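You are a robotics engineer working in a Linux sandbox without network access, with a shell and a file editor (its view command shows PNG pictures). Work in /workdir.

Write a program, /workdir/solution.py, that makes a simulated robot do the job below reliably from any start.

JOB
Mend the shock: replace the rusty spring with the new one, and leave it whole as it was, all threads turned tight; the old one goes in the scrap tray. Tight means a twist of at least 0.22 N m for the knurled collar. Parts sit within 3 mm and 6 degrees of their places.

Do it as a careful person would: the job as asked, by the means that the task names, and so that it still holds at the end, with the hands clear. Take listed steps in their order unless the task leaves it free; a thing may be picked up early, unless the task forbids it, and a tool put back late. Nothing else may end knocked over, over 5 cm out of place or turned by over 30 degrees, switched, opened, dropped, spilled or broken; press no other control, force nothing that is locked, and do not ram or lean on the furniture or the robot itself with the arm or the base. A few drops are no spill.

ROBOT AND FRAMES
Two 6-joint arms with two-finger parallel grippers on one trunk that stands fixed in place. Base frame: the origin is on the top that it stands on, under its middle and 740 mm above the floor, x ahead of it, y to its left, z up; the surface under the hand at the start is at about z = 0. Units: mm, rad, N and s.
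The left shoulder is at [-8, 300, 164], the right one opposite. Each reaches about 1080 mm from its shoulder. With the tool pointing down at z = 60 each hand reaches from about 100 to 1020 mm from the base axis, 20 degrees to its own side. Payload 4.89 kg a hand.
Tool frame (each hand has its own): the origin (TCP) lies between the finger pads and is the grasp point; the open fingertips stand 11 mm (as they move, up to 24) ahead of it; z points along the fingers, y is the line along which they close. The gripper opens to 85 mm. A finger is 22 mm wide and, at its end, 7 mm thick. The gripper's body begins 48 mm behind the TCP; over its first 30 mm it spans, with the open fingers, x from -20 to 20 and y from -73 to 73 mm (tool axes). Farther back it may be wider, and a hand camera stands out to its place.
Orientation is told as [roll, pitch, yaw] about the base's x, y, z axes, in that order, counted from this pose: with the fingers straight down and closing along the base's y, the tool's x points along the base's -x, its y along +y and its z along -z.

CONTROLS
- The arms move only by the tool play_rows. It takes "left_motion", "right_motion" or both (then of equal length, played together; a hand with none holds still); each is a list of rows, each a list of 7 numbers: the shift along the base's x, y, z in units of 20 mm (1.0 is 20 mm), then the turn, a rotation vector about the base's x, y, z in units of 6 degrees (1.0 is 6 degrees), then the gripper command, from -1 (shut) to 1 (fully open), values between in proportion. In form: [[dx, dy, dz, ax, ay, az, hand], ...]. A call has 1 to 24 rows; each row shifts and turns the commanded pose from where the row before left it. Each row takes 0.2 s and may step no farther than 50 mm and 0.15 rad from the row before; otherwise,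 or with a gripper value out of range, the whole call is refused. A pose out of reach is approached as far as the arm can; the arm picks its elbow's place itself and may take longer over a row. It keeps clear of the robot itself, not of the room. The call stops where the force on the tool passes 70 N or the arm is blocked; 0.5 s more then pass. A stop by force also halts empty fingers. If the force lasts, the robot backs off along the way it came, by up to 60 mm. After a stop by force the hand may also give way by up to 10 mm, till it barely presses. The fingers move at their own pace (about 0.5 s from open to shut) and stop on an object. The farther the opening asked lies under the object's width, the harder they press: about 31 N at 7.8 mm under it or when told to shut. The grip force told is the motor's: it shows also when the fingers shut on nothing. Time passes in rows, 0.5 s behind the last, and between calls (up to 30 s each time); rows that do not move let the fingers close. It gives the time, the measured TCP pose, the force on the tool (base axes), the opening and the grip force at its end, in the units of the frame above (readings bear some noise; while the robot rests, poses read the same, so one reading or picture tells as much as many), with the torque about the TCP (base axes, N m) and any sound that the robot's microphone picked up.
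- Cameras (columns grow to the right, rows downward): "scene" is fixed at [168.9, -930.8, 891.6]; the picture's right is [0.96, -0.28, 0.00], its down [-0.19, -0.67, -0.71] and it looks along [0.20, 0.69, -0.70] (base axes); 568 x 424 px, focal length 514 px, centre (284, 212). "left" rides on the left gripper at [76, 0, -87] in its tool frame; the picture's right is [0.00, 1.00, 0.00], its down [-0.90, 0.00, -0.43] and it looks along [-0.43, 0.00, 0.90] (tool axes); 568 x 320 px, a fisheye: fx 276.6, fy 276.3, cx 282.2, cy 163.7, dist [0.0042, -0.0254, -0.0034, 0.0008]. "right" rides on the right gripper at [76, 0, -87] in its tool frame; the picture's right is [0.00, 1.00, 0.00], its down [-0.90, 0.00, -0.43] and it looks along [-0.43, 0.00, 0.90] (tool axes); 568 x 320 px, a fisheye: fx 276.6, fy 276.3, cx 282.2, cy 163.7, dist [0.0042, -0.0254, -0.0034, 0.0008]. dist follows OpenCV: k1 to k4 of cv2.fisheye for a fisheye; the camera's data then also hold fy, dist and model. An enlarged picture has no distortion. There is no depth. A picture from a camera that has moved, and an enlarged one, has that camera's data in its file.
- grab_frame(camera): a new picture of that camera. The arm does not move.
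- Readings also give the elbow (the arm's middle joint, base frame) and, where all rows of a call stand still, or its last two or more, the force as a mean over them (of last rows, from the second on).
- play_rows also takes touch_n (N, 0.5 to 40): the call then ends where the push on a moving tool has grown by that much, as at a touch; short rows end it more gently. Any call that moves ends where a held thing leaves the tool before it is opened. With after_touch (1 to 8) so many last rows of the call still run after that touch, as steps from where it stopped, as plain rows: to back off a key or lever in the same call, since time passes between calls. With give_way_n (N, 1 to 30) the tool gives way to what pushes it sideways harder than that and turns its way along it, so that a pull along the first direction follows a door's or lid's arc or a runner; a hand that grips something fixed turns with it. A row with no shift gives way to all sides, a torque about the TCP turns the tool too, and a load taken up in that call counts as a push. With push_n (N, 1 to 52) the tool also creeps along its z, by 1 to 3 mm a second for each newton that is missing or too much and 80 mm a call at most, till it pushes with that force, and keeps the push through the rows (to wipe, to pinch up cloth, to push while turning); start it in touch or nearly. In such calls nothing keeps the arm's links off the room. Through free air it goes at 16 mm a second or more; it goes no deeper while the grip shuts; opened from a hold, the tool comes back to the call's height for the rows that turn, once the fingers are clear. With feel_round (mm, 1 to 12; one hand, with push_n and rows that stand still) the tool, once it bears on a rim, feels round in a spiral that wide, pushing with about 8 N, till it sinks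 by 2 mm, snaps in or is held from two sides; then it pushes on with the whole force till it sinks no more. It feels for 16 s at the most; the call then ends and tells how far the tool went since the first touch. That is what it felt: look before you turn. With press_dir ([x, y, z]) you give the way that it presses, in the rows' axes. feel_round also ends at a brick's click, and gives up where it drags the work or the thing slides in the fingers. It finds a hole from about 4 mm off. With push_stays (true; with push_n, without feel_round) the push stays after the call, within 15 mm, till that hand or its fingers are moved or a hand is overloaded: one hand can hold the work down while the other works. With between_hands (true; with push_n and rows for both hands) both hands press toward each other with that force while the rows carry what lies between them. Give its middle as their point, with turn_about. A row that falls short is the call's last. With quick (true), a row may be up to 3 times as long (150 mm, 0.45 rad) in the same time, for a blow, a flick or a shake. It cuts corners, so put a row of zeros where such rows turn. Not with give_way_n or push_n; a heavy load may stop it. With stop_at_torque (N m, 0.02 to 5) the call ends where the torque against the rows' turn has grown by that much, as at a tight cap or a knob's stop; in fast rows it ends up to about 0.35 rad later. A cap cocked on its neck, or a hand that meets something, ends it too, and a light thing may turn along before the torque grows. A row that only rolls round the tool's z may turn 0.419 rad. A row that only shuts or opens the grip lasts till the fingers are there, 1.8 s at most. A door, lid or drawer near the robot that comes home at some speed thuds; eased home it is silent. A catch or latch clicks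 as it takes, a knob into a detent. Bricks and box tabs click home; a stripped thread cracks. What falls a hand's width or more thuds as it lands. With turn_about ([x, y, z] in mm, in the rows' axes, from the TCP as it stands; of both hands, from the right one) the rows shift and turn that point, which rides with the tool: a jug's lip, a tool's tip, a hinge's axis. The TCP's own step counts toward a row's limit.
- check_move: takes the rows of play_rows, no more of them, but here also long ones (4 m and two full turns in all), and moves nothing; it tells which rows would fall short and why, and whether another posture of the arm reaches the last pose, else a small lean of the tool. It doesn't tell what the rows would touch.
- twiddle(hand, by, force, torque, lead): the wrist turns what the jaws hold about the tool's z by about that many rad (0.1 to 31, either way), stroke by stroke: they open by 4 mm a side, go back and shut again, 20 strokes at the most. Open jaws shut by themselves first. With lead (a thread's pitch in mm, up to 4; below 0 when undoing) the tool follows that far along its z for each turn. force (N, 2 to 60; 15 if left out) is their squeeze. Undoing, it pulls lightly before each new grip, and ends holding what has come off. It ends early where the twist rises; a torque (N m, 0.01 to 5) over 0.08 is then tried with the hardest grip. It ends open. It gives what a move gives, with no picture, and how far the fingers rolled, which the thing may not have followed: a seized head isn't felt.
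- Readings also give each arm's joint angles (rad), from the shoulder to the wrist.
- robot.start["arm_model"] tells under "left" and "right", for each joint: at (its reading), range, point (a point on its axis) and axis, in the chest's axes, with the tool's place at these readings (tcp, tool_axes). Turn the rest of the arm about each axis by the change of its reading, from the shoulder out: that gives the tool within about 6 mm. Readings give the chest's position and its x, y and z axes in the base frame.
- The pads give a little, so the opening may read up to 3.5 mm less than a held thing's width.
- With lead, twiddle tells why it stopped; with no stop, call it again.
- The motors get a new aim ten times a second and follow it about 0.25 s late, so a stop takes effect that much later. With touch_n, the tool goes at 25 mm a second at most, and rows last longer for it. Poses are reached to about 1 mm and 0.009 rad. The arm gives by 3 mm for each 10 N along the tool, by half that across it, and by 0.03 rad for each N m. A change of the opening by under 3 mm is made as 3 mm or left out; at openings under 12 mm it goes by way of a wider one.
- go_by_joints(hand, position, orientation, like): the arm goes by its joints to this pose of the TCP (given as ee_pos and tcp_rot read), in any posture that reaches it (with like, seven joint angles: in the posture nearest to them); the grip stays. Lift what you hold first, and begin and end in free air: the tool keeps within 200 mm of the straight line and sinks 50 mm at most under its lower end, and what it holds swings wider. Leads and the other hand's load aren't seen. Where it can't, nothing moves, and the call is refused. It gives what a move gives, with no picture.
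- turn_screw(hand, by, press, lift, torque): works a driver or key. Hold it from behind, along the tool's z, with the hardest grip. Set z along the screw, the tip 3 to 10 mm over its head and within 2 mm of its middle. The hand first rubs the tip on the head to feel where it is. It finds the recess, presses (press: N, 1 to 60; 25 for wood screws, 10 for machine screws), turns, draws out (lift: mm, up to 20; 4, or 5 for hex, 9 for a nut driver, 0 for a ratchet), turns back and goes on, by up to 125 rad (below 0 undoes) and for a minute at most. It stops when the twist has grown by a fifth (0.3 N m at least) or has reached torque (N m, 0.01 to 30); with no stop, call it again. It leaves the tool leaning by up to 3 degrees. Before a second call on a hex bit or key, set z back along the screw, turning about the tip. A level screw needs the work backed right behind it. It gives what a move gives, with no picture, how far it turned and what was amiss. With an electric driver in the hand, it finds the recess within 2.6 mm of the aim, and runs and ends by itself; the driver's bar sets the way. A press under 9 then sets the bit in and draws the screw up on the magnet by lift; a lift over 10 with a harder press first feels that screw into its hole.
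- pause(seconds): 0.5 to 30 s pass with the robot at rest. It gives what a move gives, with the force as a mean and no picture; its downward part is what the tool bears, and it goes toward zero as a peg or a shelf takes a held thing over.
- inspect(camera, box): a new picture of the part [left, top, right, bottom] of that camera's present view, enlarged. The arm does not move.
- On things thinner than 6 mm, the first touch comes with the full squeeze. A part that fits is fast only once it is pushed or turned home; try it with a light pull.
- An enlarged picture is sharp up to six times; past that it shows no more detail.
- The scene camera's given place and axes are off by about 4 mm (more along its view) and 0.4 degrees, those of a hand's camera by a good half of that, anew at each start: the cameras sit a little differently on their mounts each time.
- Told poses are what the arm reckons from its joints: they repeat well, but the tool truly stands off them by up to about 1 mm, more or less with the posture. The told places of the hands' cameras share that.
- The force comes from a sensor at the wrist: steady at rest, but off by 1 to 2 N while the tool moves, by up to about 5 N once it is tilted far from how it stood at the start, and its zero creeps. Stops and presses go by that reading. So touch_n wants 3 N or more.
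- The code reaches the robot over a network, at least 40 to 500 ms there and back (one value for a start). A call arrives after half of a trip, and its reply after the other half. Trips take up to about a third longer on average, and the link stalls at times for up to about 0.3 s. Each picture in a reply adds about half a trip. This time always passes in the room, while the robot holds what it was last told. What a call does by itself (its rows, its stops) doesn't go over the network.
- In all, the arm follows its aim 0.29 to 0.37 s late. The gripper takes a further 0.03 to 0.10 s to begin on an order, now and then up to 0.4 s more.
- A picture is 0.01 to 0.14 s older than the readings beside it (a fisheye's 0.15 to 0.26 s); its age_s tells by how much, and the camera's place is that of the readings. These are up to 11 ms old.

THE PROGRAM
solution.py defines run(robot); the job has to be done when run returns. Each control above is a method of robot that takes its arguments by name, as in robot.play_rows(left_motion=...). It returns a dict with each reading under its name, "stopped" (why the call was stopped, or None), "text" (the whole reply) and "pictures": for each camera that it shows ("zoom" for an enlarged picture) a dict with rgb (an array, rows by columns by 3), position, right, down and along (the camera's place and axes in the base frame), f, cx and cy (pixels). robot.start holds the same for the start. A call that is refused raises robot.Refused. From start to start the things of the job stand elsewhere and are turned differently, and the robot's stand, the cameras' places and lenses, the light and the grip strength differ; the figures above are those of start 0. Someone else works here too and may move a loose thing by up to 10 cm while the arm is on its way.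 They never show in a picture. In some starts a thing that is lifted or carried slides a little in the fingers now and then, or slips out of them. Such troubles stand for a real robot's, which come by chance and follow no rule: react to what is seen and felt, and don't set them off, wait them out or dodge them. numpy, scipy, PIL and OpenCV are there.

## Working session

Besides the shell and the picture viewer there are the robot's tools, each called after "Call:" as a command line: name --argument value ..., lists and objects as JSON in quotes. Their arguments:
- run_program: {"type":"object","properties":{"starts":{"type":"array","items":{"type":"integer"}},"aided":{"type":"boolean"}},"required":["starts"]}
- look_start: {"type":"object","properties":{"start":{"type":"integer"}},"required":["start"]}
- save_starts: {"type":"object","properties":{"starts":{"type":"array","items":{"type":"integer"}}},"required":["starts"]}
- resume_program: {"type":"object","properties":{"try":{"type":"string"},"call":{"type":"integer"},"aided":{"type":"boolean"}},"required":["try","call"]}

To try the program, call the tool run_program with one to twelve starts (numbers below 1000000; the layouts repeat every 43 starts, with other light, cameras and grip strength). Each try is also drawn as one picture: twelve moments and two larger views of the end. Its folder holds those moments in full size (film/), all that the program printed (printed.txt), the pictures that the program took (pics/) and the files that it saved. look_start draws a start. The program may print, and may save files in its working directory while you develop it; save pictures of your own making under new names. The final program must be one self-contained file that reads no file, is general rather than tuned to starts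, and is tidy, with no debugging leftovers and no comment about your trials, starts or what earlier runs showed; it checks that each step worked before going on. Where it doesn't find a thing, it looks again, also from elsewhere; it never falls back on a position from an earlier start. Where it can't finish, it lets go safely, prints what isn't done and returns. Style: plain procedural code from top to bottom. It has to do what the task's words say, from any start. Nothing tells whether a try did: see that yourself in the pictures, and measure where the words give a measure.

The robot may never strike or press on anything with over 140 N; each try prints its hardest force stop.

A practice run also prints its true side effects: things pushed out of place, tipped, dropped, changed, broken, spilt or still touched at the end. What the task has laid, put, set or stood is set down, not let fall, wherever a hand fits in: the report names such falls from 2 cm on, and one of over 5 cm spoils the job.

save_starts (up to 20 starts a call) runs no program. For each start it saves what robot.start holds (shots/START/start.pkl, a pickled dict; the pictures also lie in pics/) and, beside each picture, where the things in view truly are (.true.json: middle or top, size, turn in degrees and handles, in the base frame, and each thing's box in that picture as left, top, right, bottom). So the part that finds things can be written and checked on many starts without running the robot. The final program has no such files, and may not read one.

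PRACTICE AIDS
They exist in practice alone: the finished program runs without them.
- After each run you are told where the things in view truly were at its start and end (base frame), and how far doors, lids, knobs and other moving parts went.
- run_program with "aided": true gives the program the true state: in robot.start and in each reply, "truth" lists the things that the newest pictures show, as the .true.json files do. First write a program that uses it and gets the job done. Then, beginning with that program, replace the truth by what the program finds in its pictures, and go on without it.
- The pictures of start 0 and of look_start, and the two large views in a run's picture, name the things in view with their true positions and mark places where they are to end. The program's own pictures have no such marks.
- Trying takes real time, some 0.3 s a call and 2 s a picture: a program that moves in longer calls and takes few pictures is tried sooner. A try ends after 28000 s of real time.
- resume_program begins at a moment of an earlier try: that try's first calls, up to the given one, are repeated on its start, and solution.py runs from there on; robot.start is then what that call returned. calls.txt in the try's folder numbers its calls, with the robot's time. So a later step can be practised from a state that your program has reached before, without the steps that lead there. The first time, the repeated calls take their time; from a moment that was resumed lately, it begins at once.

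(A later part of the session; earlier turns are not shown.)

Call:
run_program --starts '[373,374,375,376,377,378,379,380,381,382,383,384]'

```text
start 373: the program ran to its end; ended at 749 s after 462 calls; force stops 0; side effects: none; picture: runs/061_start373/film.png
truly, at the start (base frame, mm): new spring middle [208.0, -137.0, 48.0], turned -162.0 degrees; nylon washer middle [250.0, 50.0, 155.0], turned -90.0 degrees; knurled collar middle [250.0, 50.0, 166.0], turned -90.0 degrees; eye bush middle [250.0, 61.0, 195.0], turned 90.0 degrees; eye bush middle [250.0, 39.0, 195.0], turned 90.0 degrees; rusty spring middle [250.0, 50.0, 104.0], turned -90.0 degrees; shock scrap top [330.0, 330.0, 4.0], turned -90.0 degrees; leaflet middle [495.0, -132.0, 133.0], turned -94.0 degrees; wooden mallet middle [690.0, 550.0, 30.0], turned -82.0 degrees; scrap tray middle [330.0, 330.0, 18.0], turned -90.0 degrees
truly, at the end (base frame, mm): new spring middle [250.0, 50.0, 104.0], turned -90.0 degrees; nylon washer middle [249.0, 50.0, 155.0], turned -136.0 degrees; knurled collar middle [250.0, 50.0, 166.0], turned -177.0 degrees; eye bush middle [250.0, 61.0, 195.0], turned 180.0 degrees; eye bush middle [250.0, 39.0, 195.0], turned 0.0 degrees; rusty spring middle [329.0, 330.0, 52.0], turned -75.0 degrees; shock scrap top [330.0, 330.0, 4.0], turned -90.0 degrees; scrap tray middle [330.0, 330.0, 18.0], turned -90.0 degrees
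Trying to screw the collar tight: the collar slipped out of the fingers.
The shock is mended and the rusty spring is in the scrap tray.

start 374: the program ran to its end; ended at 702 s after 376 calls; force stops 0; side effects: none; picture: runs/061_start374/film.png
truly, at the start (base frame, mm): new spring middle [290.0, -113.0, 48.0], turned -140.0 degrees; nylon washer middle [250.0, 50.0, 155.0], turned -90.0 degrees; knurled collar middle [250.0, 50.0, 166.0], turned -90.0 degrees; eye bush middle [250.0, 61.0, 195.0], turned 90.0 degrees; eye bush middle [250.0, 39.0, 195.0], turned 90.0 degrees; rusty spring middle [250.0, 50.0, 104.0], turned -90.0 degrees; shock scrap top [330.0, 330.0, 4.0], turned -90.0 degrees; wooden mallet middle [690.0, 550.0, 30.0], turned -82.0 degrees; scrap tray middle [330.0, 330.0, 18.0], turned -90.0 degrees
truly, at the end (base frame, mm): new spring middle [250.0, 49.0, 104.0], turned -91.0 degrees; nylon washer middle [250.0, 50.0, 155.0], turned -90.0 degrees; knurled collar middle [250.0, 50.0, 166.0], turned -149.0 degrees; eye bush middle [250.0, 61.0, 195.0], turned 180.0 degrees; eye bush middle [250.0, 39.0, 195.0], turned 0.0 degrees; rusty spring middle [332.0, 330.0, 52.0], turned -75.0 degrees; shock scrap top [330.0, 330.0, 4.0], turned -90.0 degrees; scrap tray middle [330.0, 330.0, 18.0], turned -90.0 degrees
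The shock is mended and the rusty spring is in the scrap tray.

start 375: the program ran to its end; ended at 695 s after 423 calls; force stops 0; side effects: none; picture: runs/061_start375/film.png
truly, at the start (base frame, mm): new spring middle [171.0, 46.0, 48.0], turned 41.0 degrees; nylon washer middle [250.0, 50.0, 155.0], turned -90.0 degrees; knurled collar middle [250.0, 50.0, 166.0], turned -90.0 degrees; eye bush middle [250.0, 61.0, 195.0], turned 90.0 degrees; eye bush middle [250.0, 39.0, 195.0], turned 90.0 degrees; rusty spring middle [250.0, 50.0, 104.0], turned -90.0 degrees; shock scrap top [330.0, 330.0, 4.0], turned -90.0 degrees; leaflet middle [559.0, -97.0, 133.0], turned -108.0 degrees; wooden mallet middle [690.0, 550.0, 30.0], turned -82.0 degrees
truly, at the end (base frame, mm): new spring middle [250.0, 50.0, 104.0], turned -89.0 degrees; nylon washer middle [250.0, 50.0, 155.0], turned -95.0 degrees; knurled collar middle [250.0, 50.0, 166.0], turned 103.0 degrees; eye bush middle [250.0, 61.0, 195.0], turned 0.0 degrees; eye bush middle [250.0, 39.0, 195.0], turned 180.0 degrees; rusty spring middle [332.0, 330.0, 52.0], turned -75.0 degrees; shock scrap top [330.0, 330.0, 4.0], turned -90.0 degrees; scrap tray middle [330.0, 330.0, 18.0], turned -90.0 degrees
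Trying to screw the collar tight: the fingers missed the collar.
The shock is mended and the rusty spring is in the scrap tray.

start 376: the program ran to its end; ended at 627 s after 380 calls; force stops 0; side effects: none; picture: runs/061_start376/film.png
truly, at the start (base frame, mm): new spring middle [353.0, -268.0, 48.0], turned 161.0 degrees; nylon washer middle [350.0, -150.0, 155.0], turned -90.0 degrees; knurled collar middle [350.0, -150.0, 166.0], turned -90.0 degrees; eye bush middle [350.0, -139.0, 195.0], turned 90.0 degrees; eye bush middle [350.0, -161.0, 195.0], turned 90.0 degrees; rusty spring middle [350.0, -150.0, 104.0], turned -90.0 degrees; shock scrap top [430.0, 130.0, 4.0], turned -90.0 degrees; leaflet middle [659.0, -330.0, 133.0], turned -83.0 degrees; scrap tray middle [430.0, 130.0, 18.0], turned -90.0 degrees
truly, at the end (base frame, mm): new spring middle [351.0, -150.0, 104.0], turned -90.0 degrees; nylon washer middle [350.0, -150.0, 155.0], turned -90.0 degrees; knurled collar middle [350.0, -150.0, 166.0], turned -160.0 degrees; eye bush middle [350.0, -139.0, 195.0], turned 180.0 degrees; eye bush middle [350.0, -161.0, 195.0], turned 180.0 degrees; rusty spring middle [431.0, 131.0, 52.0], turned -105.0 degrees; shock scrap top [430.0, 130.0, 4.0], turned -90.0 degrees
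The shock is mended and the rusty spring is in the scrap tray.

start 377: the program ran to its end; ended at 865 s after 470 calls; force stops 0; side effects: none; picture: runs/061_start377/film.png
truly, at the start (base frame, mm): new spring middle [487.0, -154.0, 48.0], turned 119.0 degrees; nylon washer middle [350.0, -50.0, 155.0], turned -90.0 degrees; knurled collar middle [350.0, -50.0, 166.0], turned -90.0 degrees; eye bush middle [350.0, -39.0, 195.0], turned 90.0 degrees; eye bush middle [350.0, -61.0, 195.0], turned 90.0 degrees; rusty spring middle [350.0, -50.0, 104.0], turned -90.0 degrees; shock scrap top [430.0, 230.0, 4.0], turned -90.0 degrees; leaflet middle [694.0, -233.0, 133.0], turned -104.0 degrees; scrap tray middle [430.0, 230.0, 18.0], turned -90.0 degrees
truly, at the end (base frame, mm): new spring middle [351.0, -50.0, 104.0], turned -89.0 degrees; nylon washer middle [350.0, -51.0, 155.0], turned -90.0 degrees; knurled collar middle [350.0, -50.0, 166.0], turned -173.0 degrees; eye bush middle [350.0, -39.0, 195.0], turned 0.0 degrees; eye bush middle [350.0, -61.0, 195.0], turned 0.0 degrees; rusty spring middle [431.0, 228.0, 52.0], turned -104.0 degrees; shock scrap top [430.0, 230.0, 4.0], turned -90.0 degrees
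Trying to fit the new spring: the new spring slipped out of the fingers.
Trying to fit the new spring: the new spring slipped out of the fingers.
The shock is mended and the rusty spring is in the scrap tray.

start 378: the program ran to its end; ended at 655 s after 384 calls; force stops 0; side effects: none; picture: runs/061_start378/film.png
truly, at the start (base frame, mm): new spring middle [198.0, -162.0, 48.0], turned 110.0 degrees; nylon washer middle [250.0, -50.0, 155.0], turned -90.0 degrees; knurled collar middle [250.0, -50.0, 166.0], turned -90.0 degrees; eye bush middle [250.0, -39.0, 195.0], turned 90.0 degrees; eye bush middle [250.0, -61.0, 195.0], turned 90.0 degrees; rusty spring middle [250.0, -50.0, 104.0], turned -90.0 degrees; shock scrap top [330.0, 230.0, 4.0], turned -90.0 degrees; leaflet middle [536.0, -226.0, 133.0], turned -94.0 degrees
truly, at the end (base frame, mm): new spring middle [250.0, -50.0, 104.0], turned -88.0 degrees; nylon washer middle [250.0, -50.0, 155.0], turned -148.0 degrees; knurled collar middle [250.0, -50.0, 166.0], turned -162.0 degrees; eye bush middle [250.0, -39.0, 195.0], turned 0.0 degrees; eye bush middle [250.0, -61.0, 195.0], turned 0.0 degrees; rusty spring middle [330.0, 231.0, 52.0], turned -105.0 degrees; shock scrap top [330.0, 230.0, 4.0], turned -90.0 degrees; scrap tray middle [330.0, 230.0, 18.0], turned -90.0 degrees
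The shock is mended and the rusty spring is in the scrap tray.

start 379: the program ran to its end; ended at 1014 s after 489 calls; force stops 0; side effects: none; picture: runs/061_start379/film.png
truly, at the start (base frame, mm): new spring middle [224.0, -89.0, 48.0], turned -130.0 degrees; nylon washer middle [250.0, 50.0, 155.0], turned -90.0 degrees; knurled collar middle [250.0, 50.0, 166.0], turned -90.0 degrees; eye bush middle [250.0, 61.0, 195.0], turned 90.0 degrees; eye bush middle [250.0, 39.0, 195.0], turned 90.0 degrees; rusty spring middle [250.0, 50.0, 104.0], turned -90.0 degrees; shock scrap top [330.0, 330.0, 4.0], turned -90.0 degrees; leaflet middle [471.0, -103.0, 133.0], turned -91.0 degrees
truly, at the end (base frame, mm): new spring middle [250.0, 50.0, 104.0], turned -88.0 degrees; nylon washer middle [250.0, 50.0, 155.0], turned -68.0 degrees; knurled collar middle [250.0, 50.0, 166.0], turned -175.0 degrees; eye bush middle [250.0, 61.0, 195.0], turned 0.0 degrees; eye bush middle [250.0, 39.0, 195.0], turned 180.0 degrees; rusty spring middle [330.0, 330.0, 52.0], turned -75.0 degrees; shock scrap top [330.0, 330.0, 4.0], turned -90.0 degrees; scrap tray middle [330.0, 330.0, 18.0], turned -90.0 degrees
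Trying to fit the new spring: the new spring slipped out of the fingers.
The shock is mended and the rusty spring is in the scrap tray.

start 380: the program ran to its end; ended at 769 s after 427 calls; force stops 0; side effects: none; picture: runs/061_start380/film.png
truly, at the start (base frame, mm): new spring middle [291.0, -177.0, 48.0], turned -82.0 degrees; nylon washer middle [350.0, -50.0, 155.0], turned -90.0 degrees; knurled collar middle [350.0, -50.0, 166.0], turned -90.0 degrees; eye bush middle [350.0, -39.0, 195.0], turned 90.0 degrees; eye bush middle [350.0, -61.0, 195.0], turned 90.0 degrees; rusty spring middle [350.0, -50.0, 104.0], turned -90.0 degrees; shock scrap top [430.0, 230.0, 4.0], turned -90.0 degrees; leaflet middle [604.0, -231.0, 133.0], turned -70.0 degrees; scrap tray middle [430.0, 230.0, 18.0], turned -90.0 degrees
truly, at the end (base frame, mm): new spring middle [350.0, -50.0, 104.0], turned -92.0 degrees; nylon washer middle [350.0, -51.0, 155.0], turned -90.0 degrees; knurled collar middle [350.0, -50.0, 166.0], turned 103.0 degrees; eye bush middle [350.0, -39.0, 195.0], turned 180.0 degrees; eye bush middle [350.0, -61.0, 195.0], turned 0.0 degrees; rusty spring middle [431.0, 229.0, 52.0], turned -104.0 degrees; shock scrap top [430.0, 230.0, 4.0], turned -90.0 degrees
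Trying to screw the collar tight: the fingers met something on their way down.
The shock is mended and the rusty spring is in the scrap tray.

start 381: the program ran to its end; ended at 640 s after 374 calls; force stops 0; side effects: none; picture: runs/061_start381/film.png
truly, at the start (base frame, mm): new spring middle [368.0, -14.0, 48.0], turned 25.0 degrees; nylon washer middle [350.0, -150.0, 155.0], turned -90.0 degrees; knurled collar middle [350.0, -150.0, 166.0], turned -90.0 degrees; eye bush middle [350.0, -139.0, 195.0], turned 90.0 degrees; eye bush middle [350.0, -161.0, 195.0], turned 90.0 degrees; rusty spring middle [350.0, -150.0, 104.0], turned -90.0 degrees; shock scrap top [430.0, 130.0, 4.0], turned -90.0 degrees; leaflet middle [628.0, -400.0, 133.0], turned -74.0 degrees; scrap tray middle [430.0, 130.0, 18.0], turned -90.0 degrees
truly, at the end (base frame, mm): new spring middle [350.0, -150.0, 104.0], turned -88.0 degrees; nylon washer middle [350.0, -150.0, 155.0], turned -90.0 degrees; knurled collar middle [350.0, -150.0, 166.0], turned 179.0 degrees; eye bush middle [350.0, -139.0, 195.0], turned 180.0 degrees; eye bush middle [350.0, -161.0, 195.0], turned 0.0 degrees; rusty spring middle [433.0, 131.0, 52.0], turned -104.0 degrees
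The shock is mended and the rusty spring is in the scrap tray.

start 382: the program ran to its end; ended at 737 s after 374 calls; force stops 0; side effects: none; picture: runs/061_start382/film.png
truly, at the start (base frame, mm): new spring middle [333.0, -161.0, 48.0], turned -52.0 degrees; nylon washer middle [350.0, -50.0, 155.0], turned -90.0 degrees; knurled collar middle [350.0, -50.0, 166.0], turned -90.0 degrees; eye bush middle [350.0, -39.0, 195.0], turned 90.0 degrees; eye bush middle [350.0, -61.0, 195.0], turned 90.0 degrees; rusty spring middle [350.0, -50.0, 104.0], turned -90.0 degrees; shock scrap top [430.0, 230.0, 4.0], turned -90.0 degrees; leaflet middle [603.0, -200.0, 133.0], turned -90.0 degrees; scrap tray middle [430.0, 230.0, 18.0], turned -90.0 degrees
truly, at the end (base frame, mm): new spring middle [351.0, -50.0, 104.0], turned -89.0 degrees; nylon washer middle [350.0, -50.0, 155.0], turned -90.0 degrees; knurled collar middle [350.0, -50.0, 166.0], turned -175.0 degrees; eye bush middle [350.0, -39.0, 195.0], turned 180.0 degrees; eye bush middle [350.0, -61.0, 195.0], turned 0.0 degrees; rusty spring middle [431.0, 229.0, 52.0], turned -105.0 degrees; shock scrap top [430.0, 230.0, 4.0], turned -90.0 degrees
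The shock is mended and the rusty spring is in the scrap tray.

start 383: the program ran to its end; ended at 626 s after 382 calls; force stops 0; side effects: none; picture: runs/061_start383/film.png
truly, at the start (base frame, mm): new spring middle [237.0, -274.0, 48.0], turned 170.0 degrees; nylon washer middle [250.0, 50.0, 155.0], turned -90.0 degrees; knurled collar middle [250.0, 50.0, 166.0], turned -90.0 degrees; eye bush middle [250.0, 61.0, 195.0], turned 90.0 degrees; eye bush middle [250.0, 39.0, 195.0], turned 90.0 degrees; rusty spring middle [250.0, 50.0, 104.0], turned -90.0 degrees; shock scrap top [330.0, 330.0, 4.0], turned -90.0 degrees; leaflet middle [486.0, -224.0, 133.0], turned -110.0 degrees; scrap tray middle [330.0, 330.0, 18.0], turned -90.0 degrees
truly, at the end (base frame, mm): new spring middle [250.0, 50.0, 104.0], turned -92.0 degrees; nylon washer middle [249.0, 50.0, 155.0], turned -74.0 degrees; knurled collar middle [250.0, 50.0, 166.0], turned -146.0 degrees; eye bush middle [250.0, 61.0, 195.0], turned 180.0 degrees; eye bush middle [250.0, 39.0, 195.0], turned 180.0 degrees; rusty spring middle [332.0, 328.0, 52.0], turned -70.0 degrees; shock scrap top [330.0, 330.0, 4.0], turned -90.0 degrees; scrap tray middle [330.0, 330.0, 18.0], turned -90.0 degrees
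The shock is mended and the rusty spring is in the scrap tray.

start 384: the program ran to its end; ended at 622 s after 372 calls; force stops 0; side effects: none; picture: runs/061_start384/film.png
truly, at the start (base frame, mm): new spring middle [400.0, -91.0, 48.0], turned 140.0 degrees; nylon washer middle [350.0, 50.0, 155.0], turned -90.0 degrees; knurled collar middle [350.0, 50.0, 166.0], turned -90.0 degrees; eye bush middle [350.0, 61.0, 195.0], turned 90.0 degrees; eye bush middle [350.0, 39.0, 195.0], turned 90.0 degrees; rusty spring middle [350.0, 50.0, 104.0], turned -90.0 degrees; shock scrap top [430.0, 330.0, 4.0], turned -90.0 degrees; leaflet middle [648.0, -227.0, 133.0], turned -72.0 degrees; scrap tray middle [430.0, 330.0, 18.0], turned -90.0 degrees
truly, at the end (base frame, mm): new spring middle [351.0, 50.0, 104.0], turned -89.0 degrees; nylon washer middle [350.0, 50.0, 155.0], turned -68.0 degrees; knurled collar middle [350.0, 50.0, 166.0], turned -165.0 degrees; eye bush middle [350.0, 61.0, 195.0], turned 180.0 degrees; eye bush middle [350.0, 39.0, 195.0], turned 0.0 degrees; rusty spring middle [431.0, 330.0, 52.0], turned -90.0 degrees; shock scrap top [430.0, 330.0, 4.0], turned -90.0 degrees
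The shock is mended and the rusty spring is in the scrap tray.
```

```bash
cd /workdir && md5sum solution.py runs/061_start373/solution.py && for s in $(seq 373 384); do echo "$s: $(grep -c twiddle runs/061_start$s/calls.txt) twiddle; $(grep twiddle runs/061_start$s/calls.txt | tail -1 | cut -c1-170)"; done; ls runs/061_start377/film
```

```text
00ba567ce26871c2a4eb08d388577140  solution.py
00ba567ce26871c2a4eb08d388577140  runs/061_start373/solution.py
373: 1 twiddle; 373 620.5 s twiddle
374: 1 twiddle; 295 571.4 s twiddle
375: 1 twiddle; 344 583.8 s twiddle
376: 1 twiddle; 298 514.2 s twiddle
377: 1 twiddle; 392 741.3 s twiddle
378: 1 twiddle; 303 538.2 s twiddle
379: 1 twiddle; 407 867.8 s twiddle
380: 1 twiddle; 343 637.4 s twiddle
381: 1 twiddle; 297 531.3 s twiddle
382: 1 twiddle; 297 603.0 s twiddle
383: 1 twiddle; 303 517.8 s twiddle
384: 1 twiddle; 296 514.0 s twiddle
00_0s.png
01_38s.png
02_75s.png
03_97s.png
04_143s.png
05_204s.png
06_282s.png
07_392s.png
08_546s.png
09_644s.png
10_756s.png
11_865s.png
```

View /workdir/runs/061_start377/film.png

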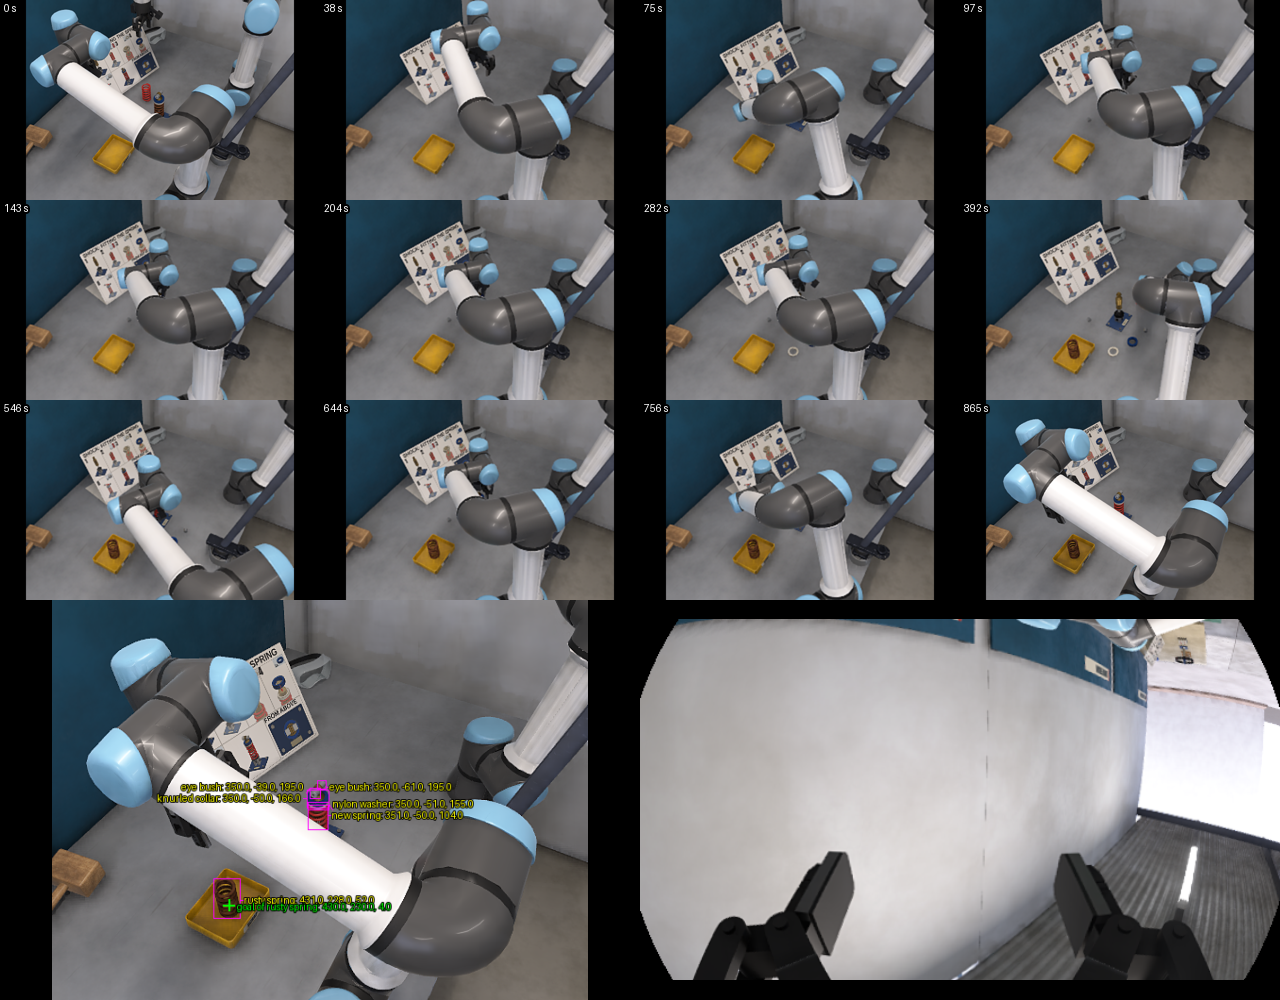

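View /workdir/runs/061_start380/film.png

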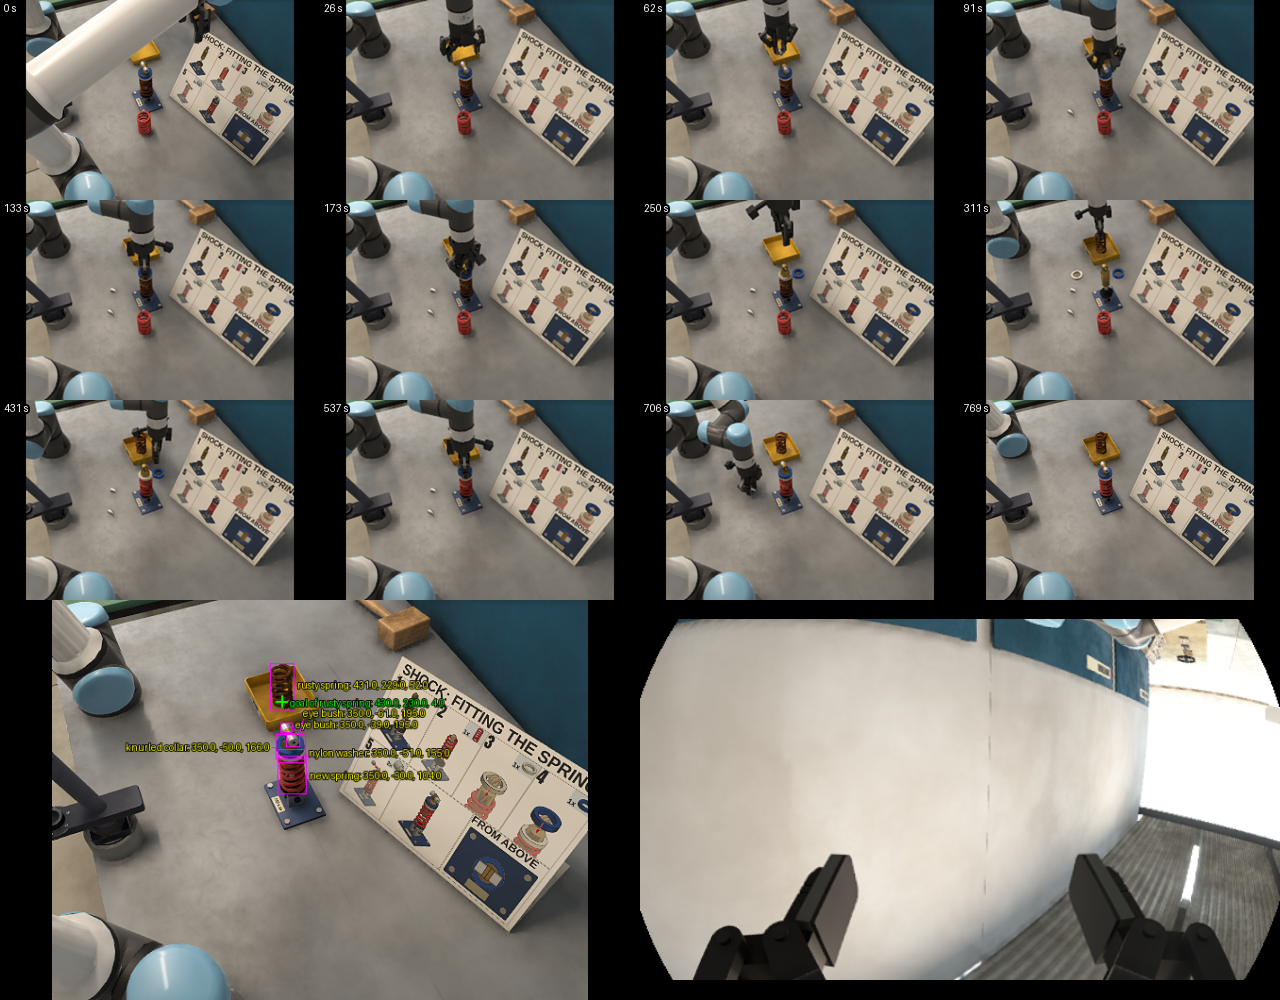

